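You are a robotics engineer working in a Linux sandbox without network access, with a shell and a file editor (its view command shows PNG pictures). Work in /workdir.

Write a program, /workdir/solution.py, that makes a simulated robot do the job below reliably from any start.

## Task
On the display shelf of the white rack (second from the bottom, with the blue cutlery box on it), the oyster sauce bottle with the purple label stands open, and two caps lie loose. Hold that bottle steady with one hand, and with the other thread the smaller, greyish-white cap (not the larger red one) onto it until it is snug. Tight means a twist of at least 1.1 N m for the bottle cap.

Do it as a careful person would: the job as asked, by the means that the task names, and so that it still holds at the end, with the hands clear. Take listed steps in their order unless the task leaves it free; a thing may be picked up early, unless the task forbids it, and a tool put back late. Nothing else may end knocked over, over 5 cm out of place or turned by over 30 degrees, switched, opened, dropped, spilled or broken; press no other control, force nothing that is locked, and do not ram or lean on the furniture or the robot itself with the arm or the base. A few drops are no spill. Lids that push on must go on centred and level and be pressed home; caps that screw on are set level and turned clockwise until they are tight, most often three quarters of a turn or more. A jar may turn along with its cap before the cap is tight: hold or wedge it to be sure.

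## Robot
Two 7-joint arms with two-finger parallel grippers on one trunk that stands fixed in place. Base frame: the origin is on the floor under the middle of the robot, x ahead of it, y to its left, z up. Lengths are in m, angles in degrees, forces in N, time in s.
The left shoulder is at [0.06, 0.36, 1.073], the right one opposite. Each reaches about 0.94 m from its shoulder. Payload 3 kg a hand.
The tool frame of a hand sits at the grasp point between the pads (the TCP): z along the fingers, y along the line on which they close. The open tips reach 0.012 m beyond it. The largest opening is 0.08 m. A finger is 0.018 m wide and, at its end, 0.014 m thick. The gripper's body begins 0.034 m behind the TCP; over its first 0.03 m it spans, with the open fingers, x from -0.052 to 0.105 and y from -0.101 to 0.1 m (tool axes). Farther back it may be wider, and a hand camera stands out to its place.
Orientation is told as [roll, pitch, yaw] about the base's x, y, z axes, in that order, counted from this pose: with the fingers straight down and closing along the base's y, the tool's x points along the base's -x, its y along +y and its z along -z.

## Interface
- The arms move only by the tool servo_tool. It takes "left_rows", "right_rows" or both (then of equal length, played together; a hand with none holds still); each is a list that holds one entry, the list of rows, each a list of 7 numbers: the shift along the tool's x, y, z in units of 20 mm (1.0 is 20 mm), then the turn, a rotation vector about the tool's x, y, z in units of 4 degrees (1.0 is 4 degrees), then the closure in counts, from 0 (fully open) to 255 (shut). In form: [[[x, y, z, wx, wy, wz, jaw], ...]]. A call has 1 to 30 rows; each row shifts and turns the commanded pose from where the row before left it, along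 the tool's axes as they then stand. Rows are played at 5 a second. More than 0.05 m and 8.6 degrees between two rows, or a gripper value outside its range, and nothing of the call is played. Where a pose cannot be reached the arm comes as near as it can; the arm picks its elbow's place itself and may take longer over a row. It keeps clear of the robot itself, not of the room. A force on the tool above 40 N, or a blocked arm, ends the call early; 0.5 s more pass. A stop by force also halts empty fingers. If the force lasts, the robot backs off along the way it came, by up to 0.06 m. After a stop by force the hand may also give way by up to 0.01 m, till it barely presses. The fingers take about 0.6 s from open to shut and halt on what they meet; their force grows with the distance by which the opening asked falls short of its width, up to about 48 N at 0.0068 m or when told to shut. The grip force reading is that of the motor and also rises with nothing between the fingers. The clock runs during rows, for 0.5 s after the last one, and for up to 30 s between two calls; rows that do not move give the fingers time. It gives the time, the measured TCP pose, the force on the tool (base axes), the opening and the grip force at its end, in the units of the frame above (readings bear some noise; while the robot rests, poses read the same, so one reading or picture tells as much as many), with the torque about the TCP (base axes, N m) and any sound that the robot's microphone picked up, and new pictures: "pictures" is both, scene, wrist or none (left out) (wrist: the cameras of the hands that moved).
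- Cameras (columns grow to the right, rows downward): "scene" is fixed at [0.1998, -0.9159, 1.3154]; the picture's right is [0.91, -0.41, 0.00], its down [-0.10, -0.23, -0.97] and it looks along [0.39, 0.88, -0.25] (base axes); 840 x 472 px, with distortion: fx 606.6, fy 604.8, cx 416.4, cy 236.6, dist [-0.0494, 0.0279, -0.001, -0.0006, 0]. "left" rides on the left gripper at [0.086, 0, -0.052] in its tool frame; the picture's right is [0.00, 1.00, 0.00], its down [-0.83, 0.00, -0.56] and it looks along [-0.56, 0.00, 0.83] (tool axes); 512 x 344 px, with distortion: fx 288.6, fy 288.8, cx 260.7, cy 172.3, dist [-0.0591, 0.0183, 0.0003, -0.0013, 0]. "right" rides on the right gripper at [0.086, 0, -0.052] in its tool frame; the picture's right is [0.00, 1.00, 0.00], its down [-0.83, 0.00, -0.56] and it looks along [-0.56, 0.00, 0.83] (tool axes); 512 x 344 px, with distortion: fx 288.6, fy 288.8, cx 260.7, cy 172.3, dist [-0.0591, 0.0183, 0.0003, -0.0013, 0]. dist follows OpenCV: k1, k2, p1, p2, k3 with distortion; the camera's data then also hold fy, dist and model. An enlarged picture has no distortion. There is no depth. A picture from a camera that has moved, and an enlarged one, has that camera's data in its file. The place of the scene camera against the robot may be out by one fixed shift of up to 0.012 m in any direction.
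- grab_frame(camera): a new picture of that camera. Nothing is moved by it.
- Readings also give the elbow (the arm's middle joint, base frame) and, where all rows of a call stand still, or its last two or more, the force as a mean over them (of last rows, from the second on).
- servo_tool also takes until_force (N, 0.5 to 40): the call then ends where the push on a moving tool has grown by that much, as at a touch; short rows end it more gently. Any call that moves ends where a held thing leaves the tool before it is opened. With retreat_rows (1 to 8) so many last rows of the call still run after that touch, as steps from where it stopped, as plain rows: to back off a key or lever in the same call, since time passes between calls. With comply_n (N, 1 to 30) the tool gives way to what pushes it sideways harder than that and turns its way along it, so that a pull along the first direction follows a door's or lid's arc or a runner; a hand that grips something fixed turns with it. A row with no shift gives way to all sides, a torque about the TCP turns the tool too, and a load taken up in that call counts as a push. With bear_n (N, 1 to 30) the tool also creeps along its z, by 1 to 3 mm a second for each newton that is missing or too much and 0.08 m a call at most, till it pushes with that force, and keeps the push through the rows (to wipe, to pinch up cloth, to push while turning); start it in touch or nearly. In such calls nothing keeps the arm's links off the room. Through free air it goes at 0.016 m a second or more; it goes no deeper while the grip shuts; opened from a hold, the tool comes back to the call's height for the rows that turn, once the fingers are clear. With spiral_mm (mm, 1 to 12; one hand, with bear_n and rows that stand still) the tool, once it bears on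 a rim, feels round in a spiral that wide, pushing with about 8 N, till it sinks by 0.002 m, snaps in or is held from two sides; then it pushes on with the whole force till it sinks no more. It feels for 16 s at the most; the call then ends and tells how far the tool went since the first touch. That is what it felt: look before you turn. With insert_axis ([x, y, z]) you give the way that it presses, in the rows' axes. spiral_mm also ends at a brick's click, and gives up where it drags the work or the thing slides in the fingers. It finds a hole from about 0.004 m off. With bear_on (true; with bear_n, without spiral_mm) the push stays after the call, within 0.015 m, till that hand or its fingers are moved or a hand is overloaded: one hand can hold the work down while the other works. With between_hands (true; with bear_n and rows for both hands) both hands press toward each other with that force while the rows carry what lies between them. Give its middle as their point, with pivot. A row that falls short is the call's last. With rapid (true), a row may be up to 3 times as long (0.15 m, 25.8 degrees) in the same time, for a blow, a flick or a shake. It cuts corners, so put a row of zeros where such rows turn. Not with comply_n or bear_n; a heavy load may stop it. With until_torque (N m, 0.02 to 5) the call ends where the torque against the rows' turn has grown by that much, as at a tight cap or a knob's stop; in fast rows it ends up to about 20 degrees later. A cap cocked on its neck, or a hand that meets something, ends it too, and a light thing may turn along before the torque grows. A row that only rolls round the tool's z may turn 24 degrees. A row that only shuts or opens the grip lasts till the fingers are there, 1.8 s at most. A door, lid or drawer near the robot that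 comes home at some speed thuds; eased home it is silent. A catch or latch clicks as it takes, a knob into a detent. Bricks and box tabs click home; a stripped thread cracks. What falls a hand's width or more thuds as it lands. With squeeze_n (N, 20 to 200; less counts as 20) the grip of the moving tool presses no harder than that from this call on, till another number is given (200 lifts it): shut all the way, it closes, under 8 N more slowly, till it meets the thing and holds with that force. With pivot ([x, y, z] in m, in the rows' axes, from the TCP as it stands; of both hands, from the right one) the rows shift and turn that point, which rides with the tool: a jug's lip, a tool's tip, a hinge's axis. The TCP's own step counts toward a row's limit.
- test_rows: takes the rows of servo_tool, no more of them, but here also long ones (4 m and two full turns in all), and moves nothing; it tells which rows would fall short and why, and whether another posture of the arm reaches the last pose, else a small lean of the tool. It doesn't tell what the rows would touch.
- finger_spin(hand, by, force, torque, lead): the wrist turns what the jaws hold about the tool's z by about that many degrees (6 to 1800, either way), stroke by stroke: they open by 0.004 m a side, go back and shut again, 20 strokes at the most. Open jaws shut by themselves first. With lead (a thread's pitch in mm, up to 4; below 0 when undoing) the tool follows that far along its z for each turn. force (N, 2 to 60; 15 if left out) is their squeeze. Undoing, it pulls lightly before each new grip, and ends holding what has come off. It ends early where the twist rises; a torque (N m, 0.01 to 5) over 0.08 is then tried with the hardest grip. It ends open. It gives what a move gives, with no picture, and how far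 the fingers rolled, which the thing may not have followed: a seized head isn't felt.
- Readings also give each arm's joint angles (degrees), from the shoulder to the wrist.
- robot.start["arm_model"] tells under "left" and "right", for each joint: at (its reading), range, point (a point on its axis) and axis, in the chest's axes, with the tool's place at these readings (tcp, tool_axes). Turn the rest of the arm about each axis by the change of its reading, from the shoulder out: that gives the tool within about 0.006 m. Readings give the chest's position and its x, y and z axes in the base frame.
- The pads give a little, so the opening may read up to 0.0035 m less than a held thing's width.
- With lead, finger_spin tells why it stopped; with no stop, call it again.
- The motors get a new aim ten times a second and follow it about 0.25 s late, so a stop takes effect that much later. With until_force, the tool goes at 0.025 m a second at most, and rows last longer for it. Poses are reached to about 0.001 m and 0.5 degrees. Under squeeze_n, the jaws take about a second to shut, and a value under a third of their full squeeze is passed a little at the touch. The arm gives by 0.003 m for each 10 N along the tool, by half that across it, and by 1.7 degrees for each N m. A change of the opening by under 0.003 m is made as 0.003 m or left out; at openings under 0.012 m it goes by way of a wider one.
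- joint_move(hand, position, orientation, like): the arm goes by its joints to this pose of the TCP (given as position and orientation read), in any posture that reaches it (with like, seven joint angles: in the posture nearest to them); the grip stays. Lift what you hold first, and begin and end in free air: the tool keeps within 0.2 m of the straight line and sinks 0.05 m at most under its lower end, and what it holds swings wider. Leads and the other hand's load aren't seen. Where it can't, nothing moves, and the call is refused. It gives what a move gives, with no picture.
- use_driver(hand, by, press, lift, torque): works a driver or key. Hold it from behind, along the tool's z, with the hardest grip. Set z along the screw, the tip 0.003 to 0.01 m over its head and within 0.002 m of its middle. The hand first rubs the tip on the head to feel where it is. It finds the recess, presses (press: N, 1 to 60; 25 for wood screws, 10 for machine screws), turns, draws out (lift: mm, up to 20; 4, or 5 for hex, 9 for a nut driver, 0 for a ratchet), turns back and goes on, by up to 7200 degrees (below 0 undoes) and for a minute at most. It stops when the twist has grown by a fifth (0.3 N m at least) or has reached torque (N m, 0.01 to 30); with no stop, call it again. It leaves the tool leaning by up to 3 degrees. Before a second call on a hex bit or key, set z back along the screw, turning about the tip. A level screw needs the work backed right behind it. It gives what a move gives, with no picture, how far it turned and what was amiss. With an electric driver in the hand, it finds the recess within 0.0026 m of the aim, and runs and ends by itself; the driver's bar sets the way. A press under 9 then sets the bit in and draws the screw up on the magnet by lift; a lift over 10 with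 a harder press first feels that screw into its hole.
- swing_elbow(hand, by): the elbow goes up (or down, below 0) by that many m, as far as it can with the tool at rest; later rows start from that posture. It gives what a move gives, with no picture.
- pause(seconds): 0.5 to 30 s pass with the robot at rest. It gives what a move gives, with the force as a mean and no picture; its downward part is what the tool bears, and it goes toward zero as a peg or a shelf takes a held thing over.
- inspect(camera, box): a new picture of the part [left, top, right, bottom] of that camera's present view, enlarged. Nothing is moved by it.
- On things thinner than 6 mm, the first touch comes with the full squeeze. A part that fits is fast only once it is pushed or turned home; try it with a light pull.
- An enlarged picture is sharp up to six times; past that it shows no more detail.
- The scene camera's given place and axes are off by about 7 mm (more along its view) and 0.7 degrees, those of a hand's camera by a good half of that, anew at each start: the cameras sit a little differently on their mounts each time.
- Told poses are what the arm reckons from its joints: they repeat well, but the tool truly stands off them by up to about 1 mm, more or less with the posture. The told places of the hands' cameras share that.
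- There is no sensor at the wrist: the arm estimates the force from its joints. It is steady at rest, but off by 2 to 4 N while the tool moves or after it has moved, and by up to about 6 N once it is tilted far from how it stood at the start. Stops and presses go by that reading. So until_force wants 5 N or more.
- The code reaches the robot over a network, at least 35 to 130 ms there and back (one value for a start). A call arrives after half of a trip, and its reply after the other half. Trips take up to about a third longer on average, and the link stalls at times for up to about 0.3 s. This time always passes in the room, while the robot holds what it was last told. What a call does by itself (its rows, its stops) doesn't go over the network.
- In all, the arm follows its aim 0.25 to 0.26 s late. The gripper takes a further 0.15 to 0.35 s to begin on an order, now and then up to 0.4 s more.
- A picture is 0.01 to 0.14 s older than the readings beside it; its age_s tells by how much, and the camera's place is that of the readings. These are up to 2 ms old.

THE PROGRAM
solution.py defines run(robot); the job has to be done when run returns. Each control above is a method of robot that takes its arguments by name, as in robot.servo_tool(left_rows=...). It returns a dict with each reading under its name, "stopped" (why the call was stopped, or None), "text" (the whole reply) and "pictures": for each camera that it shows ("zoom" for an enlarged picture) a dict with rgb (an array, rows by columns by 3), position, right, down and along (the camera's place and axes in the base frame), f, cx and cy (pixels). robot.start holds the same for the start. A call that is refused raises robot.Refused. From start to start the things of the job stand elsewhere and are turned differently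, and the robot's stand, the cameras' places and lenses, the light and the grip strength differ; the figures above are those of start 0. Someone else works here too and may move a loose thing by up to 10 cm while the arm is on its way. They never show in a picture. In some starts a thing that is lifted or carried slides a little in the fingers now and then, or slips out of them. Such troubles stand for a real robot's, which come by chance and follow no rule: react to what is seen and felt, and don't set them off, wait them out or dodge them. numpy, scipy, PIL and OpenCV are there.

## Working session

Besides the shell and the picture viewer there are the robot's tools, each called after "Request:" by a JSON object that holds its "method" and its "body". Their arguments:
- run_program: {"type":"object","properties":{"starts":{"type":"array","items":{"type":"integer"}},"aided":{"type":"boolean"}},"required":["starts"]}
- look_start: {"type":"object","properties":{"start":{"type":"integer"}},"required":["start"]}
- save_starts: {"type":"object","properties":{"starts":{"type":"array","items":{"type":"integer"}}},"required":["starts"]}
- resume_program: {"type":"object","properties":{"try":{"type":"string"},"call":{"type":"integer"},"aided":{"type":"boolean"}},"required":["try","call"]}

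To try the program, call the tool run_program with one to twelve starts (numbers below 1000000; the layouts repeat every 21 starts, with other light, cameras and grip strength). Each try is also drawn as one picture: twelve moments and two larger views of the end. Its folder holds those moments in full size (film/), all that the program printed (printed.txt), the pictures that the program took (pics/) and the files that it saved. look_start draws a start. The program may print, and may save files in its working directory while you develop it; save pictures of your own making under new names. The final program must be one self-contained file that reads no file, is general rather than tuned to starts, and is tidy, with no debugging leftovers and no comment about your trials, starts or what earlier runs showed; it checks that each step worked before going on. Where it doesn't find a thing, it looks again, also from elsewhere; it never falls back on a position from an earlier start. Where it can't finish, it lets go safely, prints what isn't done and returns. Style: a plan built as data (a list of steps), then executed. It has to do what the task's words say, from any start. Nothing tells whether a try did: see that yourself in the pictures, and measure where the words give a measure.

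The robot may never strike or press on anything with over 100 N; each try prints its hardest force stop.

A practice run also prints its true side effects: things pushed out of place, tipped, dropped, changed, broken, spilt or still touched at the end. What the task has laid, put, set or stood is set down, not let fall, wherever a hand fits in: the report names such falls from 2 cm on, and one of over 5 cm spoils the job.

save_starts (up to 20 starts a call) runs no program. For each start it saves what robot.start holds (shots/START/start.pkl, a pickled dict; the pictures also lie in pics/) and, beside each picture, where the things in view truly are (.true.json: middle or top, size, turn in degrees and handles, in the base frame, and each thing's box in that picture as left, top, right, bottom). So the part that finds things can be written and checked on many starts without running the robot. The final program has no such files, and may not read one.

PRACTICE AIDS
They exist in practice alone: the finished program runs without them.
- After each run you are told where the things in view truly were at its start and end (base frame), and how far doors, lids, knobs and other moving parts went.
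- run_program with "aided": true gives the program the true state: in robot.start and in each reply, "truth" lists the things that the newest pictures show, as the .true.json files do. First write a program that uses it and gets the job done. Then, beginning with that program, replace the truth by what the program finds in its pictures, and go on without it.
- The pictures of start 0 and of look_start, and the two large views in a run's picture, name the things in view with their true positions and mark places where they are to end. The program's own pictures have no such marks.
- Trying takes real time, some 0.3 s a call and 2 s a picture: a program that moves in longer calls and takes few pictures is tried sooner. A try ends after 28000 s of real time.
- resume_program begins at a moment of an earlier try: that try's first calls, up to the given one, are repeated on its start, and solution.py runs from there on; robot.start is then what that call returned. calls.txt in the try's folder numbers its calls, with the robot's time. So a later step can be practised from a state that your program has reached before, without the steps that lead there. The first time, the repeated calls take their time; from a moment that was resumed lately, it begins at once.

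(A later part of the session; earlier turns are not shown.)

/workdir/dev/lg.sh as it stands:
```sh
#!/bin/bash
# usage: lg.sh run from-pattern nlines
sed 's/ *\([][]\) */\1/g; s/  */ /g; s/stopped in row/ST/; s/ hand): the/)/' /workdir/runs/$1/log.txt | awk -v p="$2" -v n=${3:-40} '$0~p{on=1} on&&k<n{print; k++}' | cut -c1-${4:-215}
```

Request:
{"method": "run_program", "body": {"starts": [51,56,57,59,65,81], "aided": true}}

```text
start 51: the program ran to its end; ended at 411 s after 265 calls; force stops 0; side effects: none; picture: runs/029_start51/film.png
truly, at the start (base frame, m): oyster sauce bottle middle [0.868, -0.533, 0.89], turned 93.0 degrees; magnetic price tag middle [0.49, -0.425, 1.215], turned -135.0 degrees; magnetic price tag middle [0.359, -0.556, 1.215], turned -135.0 degrees; magnetic price tag middle [0.692, -0.223, 1.215], turned -135.0 degrees; magnetic price tag middle [0.776, -0.139, 1.215], turned -135.0 degrees; magnetic price tag middle [0.609, -0.306, 1.215], turned -135.0 degrees; magnetic price tag middle [0.275, -0.64, 1.215], turned -135.0 degrees; sugar jar middle [0.423, -0.622, 1.283], turned -133.0 degrees; oyster sauce bottle middle [0.586, -0.455, 1.326], turned -145.0 degrees; jar lid middle [0.423, -0.622, 1.324], turned -133.0 degrees; dark soy sauce bottle middle [0.758, -0.285, 1.357], turned -134.0 degrees; light soy sauce bottle middle [0.836, -0.204, 1.357], turned -122.0 degrees; msg seasoning jar middle [0.336, -0.7, 1.307], turned -130.0 degrees; rice vinegar bottle middle [0.668, -0.37, 1.357], turned -122.0 degrees; jar lid middle [0.336, -0.7, 1.368], turned -130.0 degrees; oyster sauce bottle middle [0.665, -0.529, 1.326], turned -135.0 degrees
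truly, at the end (base frame, m): oyster sauce bottle middle [0.862, -0.537, 0.89], turned 88.0 degrees; magnetic price tag middle [0.776, -0.139, 1.215], turned -135.0 degrees; magnetic price tag middle [0.692, -0.223, 1.215], turned -135.0 degrees; magnetic price tag middle [0.609, -0.306, 1.215], turned -135.0 degrees; light soy sauce bottle middle [0.836, -0.204, 1.357], turned -122.0 degrees; dark soy sauce bottle middle [0.758, -0.285, 1.357], turned -134.0 degrees; magnetic price tag middle [0.636, -0.279, 0.772], turned -135.0 degrees; rice vinegar bottle middle [0.668, -0.37, 1.357], turned -122.0 degrees
truly, parts that move: display cutlery box lid turns from 0 (shut) to 110 (open) degrees: -0 at the start, -0 to -0 on the way, -0 at the end; display carton flap turns from 0 (shut) to 170 (open) degrees: -0 at the start, -0 to -0 on the way, -0 at the end
The cap is tight and the bottle stands in its place.

start 56: the program ran to its end; ended at 590 s after 378 calls; force stops 0; side effects: none; picture: runs/029_start56/film.png
truly, at the start (base frame, m): oyster sauce bottle middle [0.819, -0.136, 0.89], turned 176.0 degrees; magnetic price tag middle [0.447, -0.24, 1.215], turned -90.0 degrees; magnetic price tag middle [0.447, -0.358, 1.215], turned -90.0 degrees; sugar jar middle [0.538, -0.241, 1.283], turned -88.0 degrees; magnetic price tag middle [0.447, 0.114, 1.215], turned -90.0 degrees; jar lid middle [0.538, -0.241, 1.324], turned -88.0 degrees; msg seasoning jar middle [0.533, -0.358, 1.307], turned -85.0 degrees; magnetic price tag middle [0.447, 0.232, 1.215], turned -90.0 degrees; oyster sauce bottle middle [0.533, -0.121, 1.326], turned -89.0 degrees; magnetic price tag middle [0.447, -0.054, 1.215], turned -90.0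 degrees; magnetic price tag middle [0.447, -0.476, 1.215], turned -90.0 degrees; bamboo salt jar middle [0.533, -0.473, 1.29], turned -77.0 degrees; msg seasoning jar middle [0.642, -0.36, 1.307], turned -91.0 degrees; rice vinegar bottle middle [0.534, 0.11, 1.357], turned -77.0 degrees; oyster sauce bottle middle [0.536, -0.008, 1.326], turned -100.0 degrees; magnetic price tag middle [0.447, 0.35, 1.215], turned -90.0 degrees
truly, at the end (base frame, m): oyster sauce bottle middle [0.821, -0.146, 0.89], turned 154.0 degrees; magnetic price tag middle [0.447, 0.35, 1.215], turned -90.0 degrees; magnetic price tag middle [0.447, 0.232, 1.215], turned -90.0 degrees; magnetic price tag middle [0.447, 0.114, 1.215], turned -90.0 degrees; light soy sauce bottle middle [0.535, 0.346, 1.357], turned -77.0 degrees; dark soy sauce bottle middle [0.538, 0.234, 1.357], turned -89.0 degrees; display cutlery box lid middle [0.636, 0.375, 0.868], turned to -0.0 degrees (shut 0.0, open 110.0); magnetic price tag middle [0.447, 0.152, 0.772], turned -90.0 degrees; cutlery box middle [0.636, 0.376, 0.831], turned -86.0 degrees; rice vinegar bottle middle [0.534, 0.11, 1.357], turned -77.0 degrees; magnetic price tag middle [0.447, -0.054, 1.218], turned -90.0 degrees; oyster sauce bottle middle [0.536, -0.008, 1.326], turned -100.0 degrees
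truly, parts that move: display cutlery box lid turns from 0 (shut) to 110 (open) degrees: -0 at the start, -0 to -0 on the way, -0 at the end; display carton flap turns from 0 (shut) to 170 (open) degrees: -0 at the start, -0 to -0 on the way, -0 at the end
Could not pick up the cap: stopped in row 4 (right hand): the arm was blocked; the commanded pose is now the measured one
The cap is tight and the bottle stands in its place.

start 57: the program ran to its end; ended at 626 s after 399 calls; force stops 1, the hardest at 51 N; side effects: none; picture: runs/029_start57/film.png
truly, at the start (base frame, m): oyster sauce bottle middle [0.792, -0.066, 0.89], turned -53.0 degrees; magnetic price tag middle [0.447, -0.254, 1.215], turned -90.0 degrees; magnetic price tag middle [0.447, 0.15, 1.215], turned -90.0 degrees; magnetic price tag middle [0.447, 0.032, 1.215], turned -90.0 degrees; magnetic price tag middle [0.447, -0.086, 1.215], turned -90.0 degrees; oyster sauce bottle middle [0.536, -0.208, 1.326], turned -100.0 degrees; oyster sauce bottle middle [0.533, -0.321, 1.326], turned -89.0 degrees; rice vinegar bottle middle [0.534, -0.09, 1.357], turned -77.0 degrees; magnetic price tag middle [0.447, -0.44, 1.215], turned -90.0 degrees; oyster sauce bottle middle [0.645, -0.204, 1.326], turned -90.0 degrees; light soy sauce bottle middle [0.535, 0.146, 1.357], turned -77.0 degrees; sugar jar middle [0.538, -0.441, 1.283], turned -88.0 degrees; dark soy sauce bottle middle [0.538, 0.034, 1.357], turned -89.0 degrees; magnetic price tag middle [0.447, -0.558, 1.215], turned -90.0 degrees; display cutlery box lid middle [0.636, 0.175, 0.868], turned to -0.0 degrees (shut 0.0, open 110.0); cutlery box middle [0.636, 0.176, 0.831], turned -86.0 degrees
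truly, at the end (base frame, m): oyster sauce bottle middle [0.792, -0.069, 0.89], turned -60.0 degrees; magnetic price tag middle [0.447, -0.254, 1.215], turned -90.0 degrees; magnetic price tag middle [0.447, -0.086, 1.215], turned -90.0 degrees; magnetic price tag middle [0.447, 0.032, 1.215], turned -90.0 degrees; light soy sauce bottle middle [0.683, -0.284, 0.831], turned 150.0 degrees
truly, parts that move: display cutlery box lid turns from 0 (shut) to 110 (open) degrees: -0 at the start, -0 to -0 on the way, -0 at the end; display carton flap turns from 0 (shut) to 170 (open) degrees: -0 at the start, -0 to -0 on the way, -0 at the end
Could not reach for the bottle: stopped in row 3 (left hand): the force on the tool passed its limit at 51 N (the readings are from after the stop) (hand on the other arm); the commanded pose is now the measured one
The cap is tight and the bottle stands in its place.

start 59: the program ran to its end; ended at 427 s after 294 calls; force stops 0; side effects: none; picture: runs/029_start59/film.png
truly, at the start (base frame, m): oyster sauce bottle middle [0.571, -0.085, 0.89], turned 177.0 degrees; magnetic price tag middle [0.547, 0.132, 1.215], turned -90.0 degrees; magnetic price tag middle [0.547, 0.25, 1.215], turned -90.0 degrees; magnetic price tag middle [0.547, -0.34, 1.215], turned -90.0 degrees; dark soy sauce bottle middle [0.638, 0.134, 1.357], turned -89.0 degrees; oyster sauce bottle middle [0.636, -0.108, 1.326], turned -100.0 degrees; rice vinegar bottle middle [0.634, 0.01, 1.357], turned -77.0 degrees; light soy sauce bottle middle [0.635, 0.246, 1.357], turned -77.0 degrees; magnetic price tag middle [0.547, -0.458, 1.215], turned -90.0 degrees; rice vinegar bottle middle [0.742, 0.01, 1.357],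 turned -87.0 degrees; oyster sauce bottle middle [0.745, -0.104, 1.326], turned -90.0 degrees; light soy sauce bottle middle [0.746, 0.253, 1.357], turned -93.0 degrees; magnetic price tag middle [0.547, -0.576, 1.215], turned -90.0 degrees; magnetic price tag middle [0.547, 0.052, 0.772], turned -90.0 degrees; jar lid middle [0.62, -0.25, 0.81], turned -90.0 degrees; bamboo salt jar middle [0.633, -0.573, 1.29], turned -77.0 degrees
truly, at the end (base frame, m): oyster sauce bottle middle [0.57, -0.085, 0.89], turned 178.0 degrees; bottle cap middle [0.57, -0.085, 0.977], turned 165.0 degrees; magnetic price tag middle [0.547, 0.052, 0.772], turned -90.0 degrees; magnetic price tag middle [0.547, 0.014, 1.215], turned -90.0 degrees; magnetic price tag middle [0.547, -0.154, 1.215], turned -90.0 degrees; magnetic price tag middle [0.547, -0.232, 0.762], turned -90.0 degrees; jar lid middle [0.62, -0.25, 0.81], turned -90.0 degrees; magnetic price tag middle [0.547, 0.132, 1.215], turned -90.0 degrees; display cutlery box lid middle [0.736, 0.275, 0.868], turned to -0.0 degrees (shut 0.0, open 110.0); magnetic price tag middle [0.547, 0.25, 1.215], turned -90.0 degrees; cutlery box middle [0.736, 0.276, 0.831], turned -86.0 degrees; magnetic price tag middle [0.547, -0.34, 1.215], turned -90.0 degrees; oyster sauce bottle middle [0.636, -0.108, 1.326], turned -100.0 degrees; light soy sauce bottle middle [0.783, -0.184, 0.831], turned 150.0 degrees; rice vinegar bottle middle [0.634, 0.01, 1.357], turned -77.0 degrees; jar lid middle [0.7, -0.376, 0.888], turned -92.0 degrees
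truly, parts that move: display cutlery box lid turns from 0 (shut) to 110 (open) degrees: -0 at the start, -0 to -0 on the way, -0 at the end
The cap is tight and the bottle stands in its place.

start 65: the program ran to its end; ended at 378 s after 252 calls; force stops 0; side effects: none; picture: runs/029_start65/film.png
truly, at the start (base frame, m): oyster sauce bottle middle [0.456, -0.51, 0.89], turned -31.0 degrees; magnetic price tag middle [0.384, -0.531, 1.215], turned -135.0 degrees; magnetic price tag middle [0.67, -0.245, 1.215], turned -135.0 degrees; magnetic price tag middle [0.503, -0.412, 1.215], turned -135.0 degrees; magnetic price tag middle [0.586, -0.329, 1.215], turned -135.0 degrees; magnetic price tag middle [0.253, -0.663, 1.215], turned -135.0 degrees; oyster sauce bottle middle [0.48, -0.561, 1.326], turned -145.0 degrees; oyster sauce bottle middle [0.398, -0.639, 1.326], turned -134.0 degrees; rice vinegar bottle middle [0.562, -0.476, 1.357], turned -122.0 degrees; light soy sauce bottle middle [0.729, -0.31, 1.357], turned -122.0 degrees; sugar jar middle [0.316, -0.728, 1.283], turned -133.0 degrees; bottle cap middle [0.48, -0.561, 1.413], turned -145.0 degrees; dark soy sauce bottle middle [0.652, -0.391, 1.357], turned -134.0 degrees; bottle cap middle [0.398, -0.639, 1.413], turned -134.0 degrees; jar lid middle [0.316, -0.728, 1.324], turned -133.0 degrees; magnetic price tag middle [0.169, -0.746, 1.215], turned -135.0 degrees
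truly, at the end (base frame, m): oyster sauce bottle middle [0.455, -0.51, 0.89], turned -28.0 degrees; bottle cap middle [0.455, -0.51, 0.977], turned -140.0 degrees; magnetic price tag middle [0.384, -0.531, 1.215], turned -135.0 degrees; magnetic price tag middle [0.503, -0.412, 1.215], turned -135.0 degrees; magnetic price tag middle [0.329, -0.586, 0.762], turned -135.0 degrees; magnetic price tag middle [0.53, -0.385, 0.772], turned -135.0 degrees; jar lid middle [0.368, -0.65, 0.81], turned -135.0 degrees; magnetic price tag middle [0.586, -0.329, 1.215], turned -135.0 degrees; magnetic price tag middle [0.253, -0.663, 1.215], turned -135.0 degrees; light soy sauce bottle middle [0.53, -0.719, 0.831], turned 105.0 degrees; oyster sauce bottle middle [0.48, -0.561, 1.326], turned -145.0 degrees; magnetic price tag middle [0.67, -0.245, 1.215], turned -135.0 degrees; jar lid middle [0.335, -0.796, 0.888], turned -137.0 degrees; oyster sauce bottle middle [0.398, -0.639, 1.326], turned -134.0 degrees; sugar jar middle [0.335, -0.796, 0.847], turned -137.0 degrees; rice vinegar bottle middle [0.562, -0.476, 1.357], turned -122.0 degrees
truly, parts that move: display cutlery box lid turns from 0 (shut) to 110 (open) degrees: -0 at the start, -0 to -0 on the way, -0 at the end; display carton flap turns from 0 (shut) to 170 (open) degrees: -0 at the start, -0 to -0 on the way, -0 at the end
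The cap is tight and the bottle stands in its place.

start 81: the program ran to its end; ended at 679 s after 423 calls; force stops 0; side effects: sugar was pushed out of place; msg was pushed out of place; picture: runs/029_start81/film.png
truly, at the start (base frame, m): oyster sauce bottle middle [0.872, -0.081, 0.89], turned -180.0 degrees; magnetic price tag middle [0.497, -0.19, 1.215], turned -90.0 degrees; magnetic price tag middle [0.497, -0.308, 1.215], turned -90.0 degrees; magnetic price tag middle [0.497, 0.282, 1.215], turned -90.0 degrees; magnetic price tag middle [0.497, 0.4, 1.215], turned -90.0 degrees; dark soy sauce bottle middle [0.588, 0.284, 1.357], turned -89.0 degrees; light soy sauce bottle middle [0.585, 0.396, 1.357], turned -77.0 degrees; jar lid middle [0.658, -0.299, 0.932], turned -104.0 degrees; jar lid middle [0.65, -0.226, 0.888], turned -92.0 degrees; magnetic price tag middle [0.497, 0.202, 0.772], turned -90.0 degrees; bottle cap middle [0.62, 0.18, 0.807], turned -90.0 degrees; msg seasoning jar middle [0.658, -0.299, 0.871], turned -104.0 degrees; sugar jar middle [0.65, -0.226, 0.847], turned -92.0 degrees; jar lid middle [0.57, -0.1, 0.81], turned -90.0 degrees; display cutlery box lid middle [0.686, 0.425, 0.868], turned to -0.0 degrees (shut 0.0, open 110.0); bamboo salt jar middle [0.661, -0.365, 0.854], turned -104.0 degrees
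truly, at the end (base frame, m): oyster sauce bottle middle [0.879, -0.085, 0.89], turned 162.0 degrees; magnetic price tag middle [0.497, 0.202, 0.772], turned -90.0 degrees; magnetic price tag middle [0.497, 0.164, 1.215], turned -90.0 degrees; magnetic price tag middle [0.497, 0.282, 1.215], turned -90.0 degrees; magnetic price tag middle [0.497, -0.082, 0.762], turned -90.0 degrees; jar lid middle [0.56, -0.076, 0.81], turned -108.0 degrees; magnetic price tag middle [0.497, 0.4, 1.215], turned -90.0 degrees; jar lid middle [0.57, -0.21, 0.888], turned -41.0 degrees; display cutlery box lid middle [0.686, 0.425, 0.868], turned to -0.0 degrees (shut 0.0, open 110.0); cutlery box middle [0.686, 0.426, 0.831], turned -86.0 degrees; sugar jar middle [0.57, -0.21, 0.847], turned -41.0 degrees
truly, parts that move: display cutlery box lid turns from 0 (shut) to 110 (open) degrees: -0 at the start, -0 to -0 on the way, -0 at the end; display carton flap turns from 0 (shut) to 170 (open) degrees: -0 at the start, -0 to -0 on the way, -0 at the end
Could not bring the bottle out: the way of the right arm is not clear
The cap is tight and the bottle stands in its place.
```

```bash
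cd /workdir; dev/lg.sh 029_start81 "== bring the arms" 75 230 | cut -c1-230 | grep -v "grab_" | sed 's/Tz [^ ]* //; s/gap [^ ]* //' | cut -c1-170
```

```text
== bring the arms into place
 50 t92 joint l[0.3944 0.5442 0.8598]g0 F[0.5 -2.8 1.2]q7 52 sc 1.05 qdev 1 b ([0.872, -0.081, 0.89], -180.0, 0) c ([0.62, 0.18, 0.807], -90.0, 0) 
 51 t93 joint l[0.3368 0.5938 0.791]g0 F[0.4 0.1 1.2]q7 42 sc 1.32 qdev 1 b ([0.872, -0.081, 0.89], -180.0, 0) c None 
 52 t95 joint l[0.2499 0.6002 0.7635]g0 F[1.2 0.7 -0.9]q7 30 sc 1.18 qdev 2 b ([0.872, -0.081, 0.89], -180.0, 0) c None 
 53 t96 joint l[0.1871 0.5668 0.7881]g0 F[-0.1 2.5 -1.6]q7 21 sc 1.32 qdev 1 b ([0.872, -0.081, 0.89], -180.0, 0) c None 
 54 t98 joint l[0.1822 0.5138 0.8516]g0 F[-0.5 1.2 -1.5]q7 7 sc 2.11 qdev 4 b ([0.872, -0.081, 0.89], -180.0, 0) c None 
 55 t99 joint l[0.1943 0.4817 0.8591]g0 F[-0.8 1. -1.1]q7 -18 sc 1.89 qdev 3 b ([0.872, -0.081, 0.89], -180.0, 0) c None 
 56 t101 joint l[0.2081 0.4544 0.8674]g0 F[-1.4 1.2 -1.4]q7 -44 sc 1.36 qdev 3 b ([0.872, -0.081, 0.89], -180.0, 0) c None 
 57 t102 joint l[0.2262 0.4324 0.8754]g0 F[-1.2 1.7 -0.7]q7 -69 sc 1.27 qdev 2 b ([0.872, -0.081, 0.89], -180.0, 0) c None 
 58 t103 joint l[0.2471 0.4161 0.8827]g0 F[-1.5 1. -0.1]q7 -95 sc 1.45 qdev 2 b ([0.872, -0.081, 0.89], -180.0, 0) c None 
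 59 t105 joint l[0.2696 0.4049 0.8891]g0 F[-1. 0.6 -0.7]q7 -121 sc 1.42 qdev 1 b ([0.872, -0.081, 0.89], -180.0, 0) c None 
 60 t106 joint l[0.2931 0.3987 0.8949]g0 F[-1. 0. -0.4]q7 -147 sc 1.28 qdev 1 b ([0.872, -0.081, 0.89], -180.0, 0) c ([0.62, 0.18, 0.807], -90.0, 0) 
 61 t108 joint l[0.3178 0.3981 0.8999]g0 F[-1.7 -1. -0.4]q7 -173 sc 1.12 qdev 1 b ([0.872, -0.081, 0.89], -180.0, 0) c ([0.62, 0.18, 0.807], -90.0, 0) 
 62 t109 joint r[0.4706 -0.4197 0.9978]g0 F[0.6 -4. -0.8]q7 63 sc 1.32 qdev 3 b ([0.872, -0.081, 0.89], -180.0, 0) c None 
 63 t111 joint r[0.5159 -0.2752 0.996]g0 F[0.7 -4.5 -0.5]q7 60 sc 1.14 qdev 2 b ([0.872, -0.081, 0.89], -180.0, 0) c None 
 64 t113 joint r[0.4808 -0.0861 0.9325]g0 F[2.2 -4.2 1.8]q7 56 sc 1.73 qdev 2 b ([0.872, -0.081, 0.89], -180.0, 0) c ([0.62, 0.18, 0.807], -90.0, 0) 
 65 t114 joint r[0.3489 0.0952 0.8805]g0 F[2.8 -3.3 0.8]q7 53 sc 1.88 qdev 2 b ([0.872, -0.081, 0.89], -180.0, 0) c ([0.62, 0.18, 0.807], -90.0, 0) 
 66 t116 joint r[0.3414 0.1214 0.8799]g0 F[0.5 -2.9 1.4]q7 28 sc 1.89 qdev 1 b ([0.872, -0.081, 0.89], -180.0, 0) c ([0.62, 0.18, 0.807], -90.0, 0) 
 67 t117 joint r[0.3344 0.1477 0.8827]g0 F[1.2 -3.7 2.1]q7 -2 sc 1.94 qdev 2 b ([0.872, -0.081, 0.89], -180.0, 0) c ([0.62, 0.18, 0.807], -90.0, 0) 
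 68 t119 joint r[0.3286 0.1729 0.8893]g0 F[1.6 -3.5 1.8]q7 -28 sc 1.92 qdev 1 b ([0.872, -0.081, 0.89], -180.0, 0) c ([0.62, 0.18, 0.807], -90.0, 0) 
 69 t120 joint r[0.3227 0.1992 0.9003]g0 F[2.4 -3. 2.]q7 -53 sc 1.96 qdev 1 b ([0.872, -0.081, 0.89], -180.0, 0) c ([0.62, 0.18, 0.807], -90.0, 0) 
 70 t122 joint r[0.3213 0.2226 0.9144]g0 F[2.9 -3.7 1.2]q7 -80 sc 1.98 qdev 2 b ([0.872, -0.081, 0.89], -180.0, 0) c ([0.62, 0.18, 0.807], -90.0, 0) 
 71 t123 joint r[0.3221 0.2453 0.9332]g0 F[1.4 -4.2 2.8]q7 -108 sc 1.67 qdev 1 b ([0.872, -0.081, 0.89], -180.0, 0) c ([0.62, 0.18, 0.807], -90.0, 0) 
 72 t124 joint r[0.3264 0.2661 0.9555]g0 F[1.6 -4.4 2.2]q7 -134 sc 1.39 qdev 2 b ([0.872, -0.081, 0.89], -180.0, 0) c ([0.62, 0.18, 0.807], -90.0, 0) 
 73 t126 joint r[0.3354 0.2837 0.9819]g0 F[1.9 -3.9 0.9]q7 -159 sc 1.07 qdev 4 b ([0.872, -0.081, 0.89], -180.0, 0) c ([0.62, 0.18, 0.807], -90.0, 0) 
 74 t127 joint r[0.3503 0.297 1.0112]g0 F[2.3 -4.1 2.9]q7 -186 sc 0.80 qdev 4 b ([0.872, -0.081, 0.89], -180.0, 0) c ([0.62, 0.18, 0.807], -90.0, 0) 
 team right 0.66[0.35 0.3 0.84]carry 0.66 dip 30 legs 10 entry 0.88 hold 0.67
 cpu 94.2
== reach for the bottle
 75 t129 servo r[0.3751 0.3306 1.0039]g0 F[1.4 -3.1 3.7]q7 -179 sc 1.40 b ([0.872, -0.081, 0.89], -180.0, 0) c ([0.62, 0.18, 0.807], -90.0, 0) 
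 76 t130 servo r[0.4005 0.3629 0.9942]g0 F[2.1 -4.4 2.]q7 -173 sc 1.38 b ([0.872, -0.081, 0.89], -180.0, 0) c ([0.62, 0.18, 0.807], -90.0, 0) 
 77 t131 servo r[0.425 0.3964 0.987]g0 F[2.4 -4.5 3.6]q7 -169 sc 1.56 b ([0.872, -0.081, 0.89], -180.0, 0) c ([0.62, 0.18, 0.807], -90.0, 0) 
 78 t132 servo r[0.4591 0.3689 0.9865]g0 F[1.6 -4.7 3.]q7 -163 sc 1.12 b ([0.872, -0.081, 0.89], -180.0, 0) c ([0.62, 0.18, 0.807], -90.0, 0) 
 79 t134 servo r[0.493 0.3393 0.9866]g0 F[1.5 -3.7 1.7]q7 -160 sc 1.03 b ([0.872, -0.081, 0.89], -180.0, 0) c ([0.62, 0.18, 0.807], -90.0, 0) 
 80 t135 servo r[0.5249 0.3159 0.9874]g0 F[1.2 -3.2 0.2]q7 -157 sc 1.12 b ([0.872, -0.081, 0.89], -180.0, 0) c ([0.62, 0.18, 0.807], -90.0, 0) 
 81 t137 servo r[0.5857 0.31 0.9862]g0 F[2.2 -4.1 2.]q7 -151 sc 1.43 b ([0.872, -0.081, 0.89], -180.0, 0) c ([0.62, 0.18, 0.807], -90.0, 0) 
 82 t138 servo r[0.645 0.3084 0.9863]g0 F[-0.2 -2.8 -0.9]q7 -129 sc 0.99 b ([0.872, -0.081, 0.89], -180.0, 0) c ([0.62, 0.18, 0.807], -90.0, 0) 
 83 t139 servo r[0.6621 0.2572 0.9843]g0 F[0.6 -2.6 2.4]q7 -131 sc 0.88 b ([0.872, -0.081, 0.89], -180.0, 0) c ([0.62, 0.18, 0.807], -90.0, 0) 
 84 t141 servo r[0.6789 0.2061 0.9823]g0 F[1.8 -2.7 0.9]q7 -130 sc 0.80 b ([0.872, -0.081, 0.89], -180.0, 0) c ([0.62, 0.18, 0.807], -90.0, 0) 
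 85 t142 servo r[0.6964 0.1532 0.9803]g0 F[1.8 -3.8 1.4]q7 -132 sc 0.75 b ([0.872, -0.081, 0.89], -180.0, 0) c ([0.62, 0.18, 0.807], -90.0, 0) 
 find_bottle None
 87 t144 servo r[0.7138 0.1026 0.9778]g0 F[-0.5 -2.8 1.8]q7 -130 sc 0.80 b ([0.872, -0.081, 0.89], -180.0, 0) c ([0.789, 0.064, 0.831], 150.0, 90) 
 find_bottle[0.8731 -0.0826 0.8]
 89 t145 servo r[0.73 0.0508 0.9763]g0 F[0.8 -2.7 0.5]q7 -132 sc 0.87 b ([0.872, -0.081, 0.89], -180.0, 0) c ([0.789, 0.064, 0.831], 150.0, 90) 
 find_bottle[0.8738 -0.0813 0.8]
 91 t146 servo r[0.7477 -0.0009 0.9738]g0 F[0. -0.6 1.7]q7 -131 sc 0.90 b ([0.872, -0.081, 0.89], -180.0, 0) c ([0.789, 0.064, 0.831], 150.0, 90) 
 find_bottle[0.8731 -0.08 0.8]
 93 t148 servo r[0.7656 -0.0513 0.9704]g0 F[-0.2 -2.6 0.8]q7 -132 sc 0.99 b ([0.872, -0.081, 0.89], -180.0, 0) c ([0.789, 0.064, 0.831], 150.0, 90) 
 find_bottle[0.8725 -0.0792 0.8]
 95 t151 servo r[0.8132 -0.0678 0.9731]g0 F[0. -2.8 0.2]q7 -132 sc 0.92 b ([0.872, -0.081, 0.89], -180.0, 0) c ([0.789, 0.064, 0.831], 150.0, 90) 
 find_bottle[0.8715 -0.0793 0.8]
 97 t152 servo r[0.8305 -0.0674 0.971]g0 F[-0.1 -1.5 2.5]q7 -132 sc 0.98 b ([0.872, -0.081, 0.89], -180.0, 0) c ([0.789, 0.064, 0.831], 150.0, 90) 
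 98 t154 servo r[0.869 -0.0776 0.9719]g0 F[-0.5 -1.9 2.1]q7 -131 sc 0.89 b ([0.872, -0.081, 0.89], -180.0, 0) c ([0.789, 0.064, 0.831], 150.0, 90) 
 foot[0.8715 -0.0793 0.8]
 cpu 0.5
== bring the bottle out
 99 t156 servo r{'squeeze_n': 200}[0.8689 -0.0778 0.9722]g42 F[-0.6 -2.4 1.4]q7 -131 sc 0.91 b ([0.872, -0.08, 0.891], -180.0, 1) c ([0.789, 0.064, 0.831], 150.0, 90) 
100 t157 servo r[0.8689 -0.0786 0.9864]g42 F[0.5 -1.6 -3.1]q7 -133 sc 0.60 b ([0.872, -0.08, 0.905], -180.0, 0) c ([0.789, 0.064, 0.831], 150.0, 90) 
 steer right -0.91 (8 poses)
!! TROUBLE the way of the right arm is not clear
 cpu 0.0
== find the bottle and the cap
101 t160 servo r{'until_force': 8}[0.869 -0.0782 0.972]g42 F[0. -3.9 -0.7]q7 -132 sc 0.93 b ([0.872, -0.079, 0.891], -180.0, 0) c ([0.789, 0.064, 0.831], 150.0, 90) ST 11
102 t162 servo r[0.8693 -0.0782 0.9721]g6 F[0. -3.8 -1.8]q7 -132 sc 0.92 b ([0.873, -0.079, 0.891], -180.0, 0) c ([0.789, 0.064, 0.831], 150.0, 90) 
103 t163 servo r[0.8693 -0.0782 0.9721]g0 F[0.8 -3.6 -0.4]q7 -132 sc 0.92 b ([0.873, -0.079, 0.89], -180.0, 0) c ([0.789, 0.064, 0.831], 150.0, 90) 
104 t165 servo r[0.8693 -0.0782 0.9721]g0 F[0.8 -3.6 -0.5]q7 -132 sc 0.92 b ([0.873, -0.079, 0.89], -180.0, 0) c ([0.789, 0.064, 0.831], 150.0, 90) 
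105 t167 servo r[0.8693 -0.0782 0.9721]g0 F[0.7 -3.6 -0.5]q7 -132 sc 0.92 b ([0.873, -0.079, 0.89], -180.0, 0) c ([0.789, 0.064, 0.831], 150.0, 90) 
106 t169 servo r[0.7743 -0.051 0.9718]g0 F[0.3 -1.2 0.2]q7 -131 sc 0.97 b ([0.873, -0.079, 0.89], -180.0, 0) c ([0.789, 0.064, 0.831], 150.0, 90) 
```

```bash
cd /workdir; dev/lg.sh 029_start57 "== bring the arms" 32 230 | grep -v "grab_" | sed 's/Tz [^ ]* //; s/gap [^ ]* //' | cut -c1-190; echo; dev/lg.sh 029_start56 "== pick up the cap" 32 230 | grep -v "grab_" | sed 's/Tz [^ ]* //' | cut -c1-190
```

```text
== bring the arms into place
 33 t69 joint r[0.402 -0.4933 0.9442]g0 F[-3.4 2.3 -0.7]q7 66 sc 0.88 qdev 3 b ([0.792, -0.066, 0.89], -53.0, 0) c None 
 34 t70 joint r[0.4451 -0.5173 0.9445]g0 F[-0.3 0. -0.9]q7 59 sc 1.14 qdev 2 b ([0.792, -0.066, 0.89], -53.0, 0) c None 
 35 t72 joint r[0.4747 -0.534 0.931]g0 F[-2.3 4.3 1.1]q7 53 sc 1.43 qdev 2 b ([0.792, -0.066, 0.89], -53.0, 0) c None 
 36 t73 joint r[0.451 -0.564 0.8956]g0 F[-0.1 0.1 -0.4]q7 26 sc 1.01 qdev 1 b ([0.792, -0.066, 0.89], -53.0, 0) c None 
 37 t75 joint r[0.4143 -0.5702 0.8662]g0 F[0.3 1.6 0.3]q7 -3 sc 1.02 qdev 2 b ([0.792, -0.066, 0.89], -53.0, 0) c None 
 38 t76 joint r[0.3738 -0.5524 0.8489]g0 F[-0.5 2.1 -1.3]q7 -31 sc 1.47 qdev 1 b ([0.792, -0.066, 0.89], -53.0, 0) c None 
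 39 t78 joint r[0.3393 -0.5153 0.8512]g0 F[1.7 1.1 -3.7]q7 -58 sc 1.43 qdev 0 b ([0.792, -0.066, 0.89], -53.0, 0) c None 
 40 t79 joint r[0.3183 -0.4702 0.8748]g0 F[-0.5 -0.4 -4.3]q7 -85 sc 1.54 qdev 1 b ([0.792, -0.066, 0.89], -53.0, 0) c None 
 41 t80 joint r[0.3148 -0.4271 0.9197]g0 F[-1. -2.4 -3.9]q7 -112 sc 1.55 qdev 3 b ([0.792, -0.066, 0.89], -53.0, 0) c None 
 42 t82 joint r[0.3249 -0.4003 0.9801]g0 F[-1.6 -1.6 -4.]q7 -140 sc 1.39 qdev 3 b ([0.792, -0.066, 0.89], -53.0, 0) c None 
 43 t84 joint l[0.3505 0.4607 0.8884]g0 F[0.1 0.1 -1.3]q7 71 sc 1.03 qdev 13 like[21. -10. -65. 161. -131. -12. 58.]got[28. -11. -69. 159. -142. -12. 71.]b ([0.792, -0.066, 0.89], -53.0, 0) 
 44 t86 joint l[0.3449 0.4305 0.8198]g0 F[1.1 -0.1 -0.1]q7 42 sc 0.77 qdev 1 b ([0.792, -0.066, 0.89], -53.0, 0) c None 
 45 t87 joint l[0.3236 0.3871 0.7657]g0 F[-0.5 1.3 0.]q7 36 sc 0.77 qdev 3 b ([0.792, -0.066, 0.89], -53.0, 0) c None 
 46 t88 joint l[0.2547 0.2152 0.7644]g0 F[1.3 1.1 -0.5]q7 27 sc 1.07 qdev 3 b ([0.792, -0.066, 0.89], -53.0, 0) c None 
 47 t90 joint l[0.286 0.1411 0.7718]g0 F[0.1 0.7 -1.]q7 -0 sc 0.89 qdev 2 b ([0.792, -0.066, 0.89], -53.0, 0) c ([0.57, -0.07, 0.807], -90.0, 0) 
 48 t92 joint l[0.3094 0.064 0.7907]g0 F[-0.1 0.4 -0.8]q7 -24 sc 0.85 qdev 4 b ([0.792, -0.066, 0.89], -53.0, 0) c ([0.57, -0.07, 0.807], -90.0, 0) 
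 49 t93 joint l[0.3236 -0.0143 0.8205]g0 F[2. 1.2 -0.8]q7 -55 sc 1.28 qdev 1 b ([0.792, -0.066, 0.89], -53.0, 0) c ([0.57, -0.07, 0.807], -90.0, 0) 
 50 t94 joint l[0.329 -0.0892 0.8607]g0 F[1. -0.1 0.1]q7 -82 sc 1.22 qdev 0 b ([0.792, -0.066, 0.89], -53.0, 0) c ([0.57, -0.07, 0.807], -90.0, 0) 
 51 t96 joint l[0.3255 -0.1579 0.9088]g0 F[0.4 0.9 -0.4]q7 -109 sc 1.20 qdev 2 b ([0.792, -0.066, 0.89], -53.0, 0) c ([0.57, -0.07, 0.807], -90.0, 0) 
 52 t97 joint l[0.3138 -0.218 0.9639]g0 F[1.7 -0.1 0.6]q7 -131 sc 1.18 qdev 7 b ([0.792, -0.066, 0.89], -53.0, 0) c ([0.57, -0.07, 0.807], -90.0, 0) 
 53 t99 joint l[0.2957 -0.2685 1.0232]g0 F[1.4 -1.5 -0.3]q7 -161 sc 1.19 qdev 5 b ([0.792, -0.066, 0.89], -53.0, 0) c None 
 54 t100 joint l[0.2999 -0.2975 1.0909]g0 F[1.7 -0.7 -0.1]q7 -179 sc 1.07 qdev 5 b ([0.792, -0.066, 0.89], -53.0, 0) c None 
 team left 0.55[0.3 -0.3 0.92]carry 0.55 dip 30 legs 9 entry 0.63 hold 0.97
 cpu 121.7
== reach for the bottle
 55 t101 servo l[0.3287 -0.3154 1.057]g0 F[0.6 1. 0.7]q7 -186 sc 0.78 b ([0.792, -0.066, 0.89], -53.0, 0) c None 
 56 t102 servo l[0.3581 -0.3328 1.022]g0 F[0.7 -1. 0.7]q7 -191 sc 0.63 b ([0.792, -0.066, 0.89], -53.0, 0) c None 
 57 t104 servo l[0.3866 -0.3507 0.987]g0 F[2.1 0.3 0.7]q7 -183 sc 0.70 b ([0.792, -0.066, 0.89], -53.0, 0) c None 
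 58 t105 servo l[0.3907 -0.338 0.9875]g0 F[1.3 0.6 -0.4]q7 -182 sc 0.62 b ([0.792, -0.066, 0.89], -53.0, 0) c ([0.57, -0.07, 0.807], -90.0, 0) ST 3 (left) force on the tool passed its limit 
!! TROUBLE ST 3 (left) force on the tool passed its limit at 51 N (the readings are from after the stop) (hand on the other arm); the commanded pose is now the measured one
 foot[0.7899 -0.0633 0.8]

== pick up the cap
 96 t161 joint r[0.308 0.1892 1.0614]gap 0.0796/0.0520 g0 F[-2.2 0.9 2.3]q7 -129 sc 1.04 qdev 10 like[34. 4. 23. 139. -37. -18. -125.]got[25. 4. 33. 140. -33. -18. -129.]b ([0.3, 0.3, 1.009]
 97 t163 joint r[0.3293 0.1715 1.0338]gap 0.0796/0.0520 g0 F[0.1 0.2 1.7]q7 -111 sc 1.57 qdev 16 like[43. 4. 15. 140. -31. -8. -96.]got[37. 3. 23. 141. -15. -9. -111.]b ([0.3, 0.3, 1.009], -
 98 t165 joint r[0.3444 0.1488 1.0077]gap 0.0796/0.0520 g0 F[-1.2 2.4 0.4]q7 -66 sc 2.40 qdev 2 b ([0.3, 0.3, 1.009], -84.0, 1) c ([0.57, 0.13, 0.807], -90.0, 0) 
 99 t167 joint r[0.3504 0.1219 0.9842]gap 0.0796/0.0520 g0 F[0.7 3.2 1.1]q7 -38 sc 1.96 qdev 9 b ([0.3, 0.3, 1.009], -84.0, 1) c ([0.57, 0.13, 0.807], -90.0, 0) 
100 t168 joint r[0.3476 0.0924 0.9623]gap 0.0796/0.0520 g0 F[1.4 0. 1.1]q7 -8 sc 2.32 qdev 17 like[68. 1. -11. 141. -13. 19. -9.]got[51. 1. 6. 141. -14. 19. -8.]b ([0.3, 0.299, 1.009], -84.0
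101 t170 joint r[0.335 0.063 0.944]gap 0.0796/0.0520 g0 F[-0.1 0.9 -0.1]q7 21 sc 2.24 qdev 26 like[76. 1. -19. 142. -6. 29. 20.]got[50. 0. 7. 142. -7. 28. 21.]b ([0.3, 0.3, 1.009], -84.0, 1)
102 t171 joint r[0.3144 0.0358 0.9291]gap 0.0796/0.0520 g0 F[1.1 0.2 0.6]q7 49 sc 1.94 qdev 35 like[85. -0. -28. 142. -0. 38. 49.]got[50. 0. 8. 142. 0. 38. 49.]b ([0.3, 0.299, 1.009], -84.0,
 steer right 0.28 (3 poses)
 steer right 0.40 (2 poses)
103 t173 servo r[0.314 0.0358 0.8498]gap 0.0796/0.0520 g0 F[1.7 0.4 0.9]q7 51 sc 2.30 b ([0.3, 0.3, 1.009], -84.0, 1) c ([0.57, 0.13, 0.807], -90.0, 0) 
 steer right 0.39 (1 poses)
104 t176 servo r[0.5654 0.1259 0.8509]gap 0.0796/0.0520 g0 F[1.9 2.3 -0.2]q7 38 sc -0.14 b ([0.3, 0.3, 1.009], -84.0, 1) c ([0.57, 0.13, 0.807], -90.0, 0) 
 find_cap[0.57 0.1305 0.8]
 steer right 0.16 (2 poses)
106 t178 servo r[0.5696 0.1308 0.8448]gap 0.0796/0.0520 g0 F[1.3 2.1 -0.8]q7 38 sc -0.22 b ([0.3, 0.299, 1.009], -84.0, 1) c ([0.57, 0.13, 0.807], -90.0, 0) 
 steer right 0.16 (1 poses)
107 t179 servo r[0.5705 0.1303 0.8164]gap 0.0796/0.0520 g0 F[1.4 0.8 -0.2]q7 38 sc -0.35 b ([0.3, 0.3, 1.009], -84.0, 1) c ([0.57, 0.13, 0.807], -90.0, 0) ST 4 (right) arm was blocked; the c
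!! TROUBLE ST 4 (right) arm was blocked; the commanded pose is now the measured one
 cpu 1.6
== find the cap
 steer right 0.22 (4 poses)
108 t180 servo r[0.5691 0.131 0.8442]gap 0.0796/0.0520 g0 F[1. 2.4 0.]q7 38 sc -0.22 b ([0.3, 0.3, 1.009], -84.0, 1) c ([0.57, 0.13, 0.807], -90.0, 0) 
 steer right 0.36 (3 poses)
109 t181 servo r[0.5659 0.1255 0.8507]gap 0.0796/0.0520 g0 F[2.9 1.3 0.5]q7 38 sc -0.12 b ([0.3, 0.3, 1.009], -84.0, 1) c ([0.57, 0.13, 0.807], -90.0, 0) 
 steer right 0.44 (2 poses)
110 t185 servo r[0.3138 0.0356 0.8502]gap 0.0796/0.0520 g0 F[0.8 0.3 0.2]q7 52 sc 2.28 b ([0.3, 0.3, 1.009], -84.0, 1) c ([0.57, 0.13, 0.807], -90.0, 0) 
111 t186 servo r[0.3148 0.0365 0.9289]gap 0.0796/0.0520 g0 F[0.5 0.8 1.2]q7 49 sc 1.90 b ([0.3, 0.3, 1.009], -84.0, 1) c ([0.57, 0.13, 0.807], -90.0, 0) 
112 t188 joint r[0.344 0.1099 1.2007]gap 0.0796/0.0520 g0 F[2.2 1.2 -1.]q7 75 sc 1.92 qdev 2 b ([0.3, 0.299, 1.009], -84.0, 1) c ([0.57, 0.13, 0.807], -90.0, 0) 
114 t190 joint r[0.3435 0.1803 1.2003]gap 0.0796/0.0520 g0 F[1.4 0.5 -0.7]q7 75 sc 1.75 qdev 2 b ([0.3, 0.3, 1.009], -84.0, 1) c ([0.57, 0.13, 0.807], -90.0, 0) 
```

```bash
cd /workdir; cat dev/moved.py | head -40; python3 dev/moved.py '029*' 2>&1 | tail -12; grep -n "==\|team\|steer\|TROUBLE" runs/029_start81/log.txt | cut -c1-140 | sed -n 8,60p
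```

```text
import sys,glob,re,numpy as np
for f in sorted(glob.glob('/workdir/runs/'+sys.argv[1]+'/log.txt')):
    step=''; out=[]; last={}; rel={}
    for l in open(f):
        if l.startswith('=='): step=l[3:].strip(); continue
        m=re.match(r' *(\d+) t\d+ (\w+) (\w)(\{.*\})? \[(.*?)\] gap ([\d.]+)',l)
        if not m: continue
        p=np.array([float(x) for x in m[5].split()]); gap=float(m[6])
        for k,lo,hi in(('b',.029,.034),('c',.036,.039)):
            t=re.search(r' %s \(\[(.*?)\]'%k,l)
            if not t: continue
            c=np.array(eval(t[1]))
            if k=='c' and abs(c[2]-.831)<.002 and '90)' in l[t.start():]: continue
            if c[2]<(.895 if k=='b' else .81) and np.linalg.norm((c-p)[:2])>.05 and step in('find the rack','draw the hands back from the rack','find the bottle and the cap','bring the arms into place','reach for the bottle','find the cap','pick up the cap','bring the bottle out','hold the bottle steady'):
                if k in last and np.linalg.norm(c-last[k])>.006 and (k=='c' or 'bottle out' not in step): out.append('MOVED %s %s %s %.0fmm'%(k,m[1],step,1000*np.linalg.norm(c-last[k])))
                last[k]=c
            held=(k=='b' and ('bottle out' in step or 'stand the' in step)) or (k=='c' and ('pick up' in step or 'upright' in step))
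            if held and gap<.039 and np.linalg.norm(c-p)<.12:
                r=c[2]-p[2]
                if (k,step[:4]=='stan') in rel and abs(r-rel[k,step[:4]=='stan'])>.0022: out.append('slide %s %s %.0fmm'%(k,m[1],1000*(r-rel[k,step[:4]=='stan'])))
                rel[k,step[:4]=='stan']=r
    print(f.split('/')[-2],'; '.join(out))
029_start51 slide b 72 -3mm; slide c 103 -4mm
029_start56 
029_start57 
029_start59 
029_start65 
029_start81 slide b 211 -5mm; slide c 233 -4mm; MOVED c 242 pick up the cap 154mm; slide c 258 5mm
123:   steer right -0.91 (8 poses)
124:!! TROUBLE the way of the right arm is not clear
126:== find the bottle and the cap
201:== bring the arms into place
217:   team right 0.68 [0.3  0.1  0.84] carry 0.68 dip 10 legs 8 entry 0.79 hold 0.77
219:== reach for the bottle
247:== bring the bottle out
257:== hold the bottle steady
265:== find the cap
268:== pick up the cap
321:== set the cap on the bottle
374:== run the cap down its thread
377:== tighten the cap
484:== let go of the cap
490:== hold the bottle upright
502:== take the bottle back
524:== stand the bottle back
540:== make sure that the bottle is in its place
```

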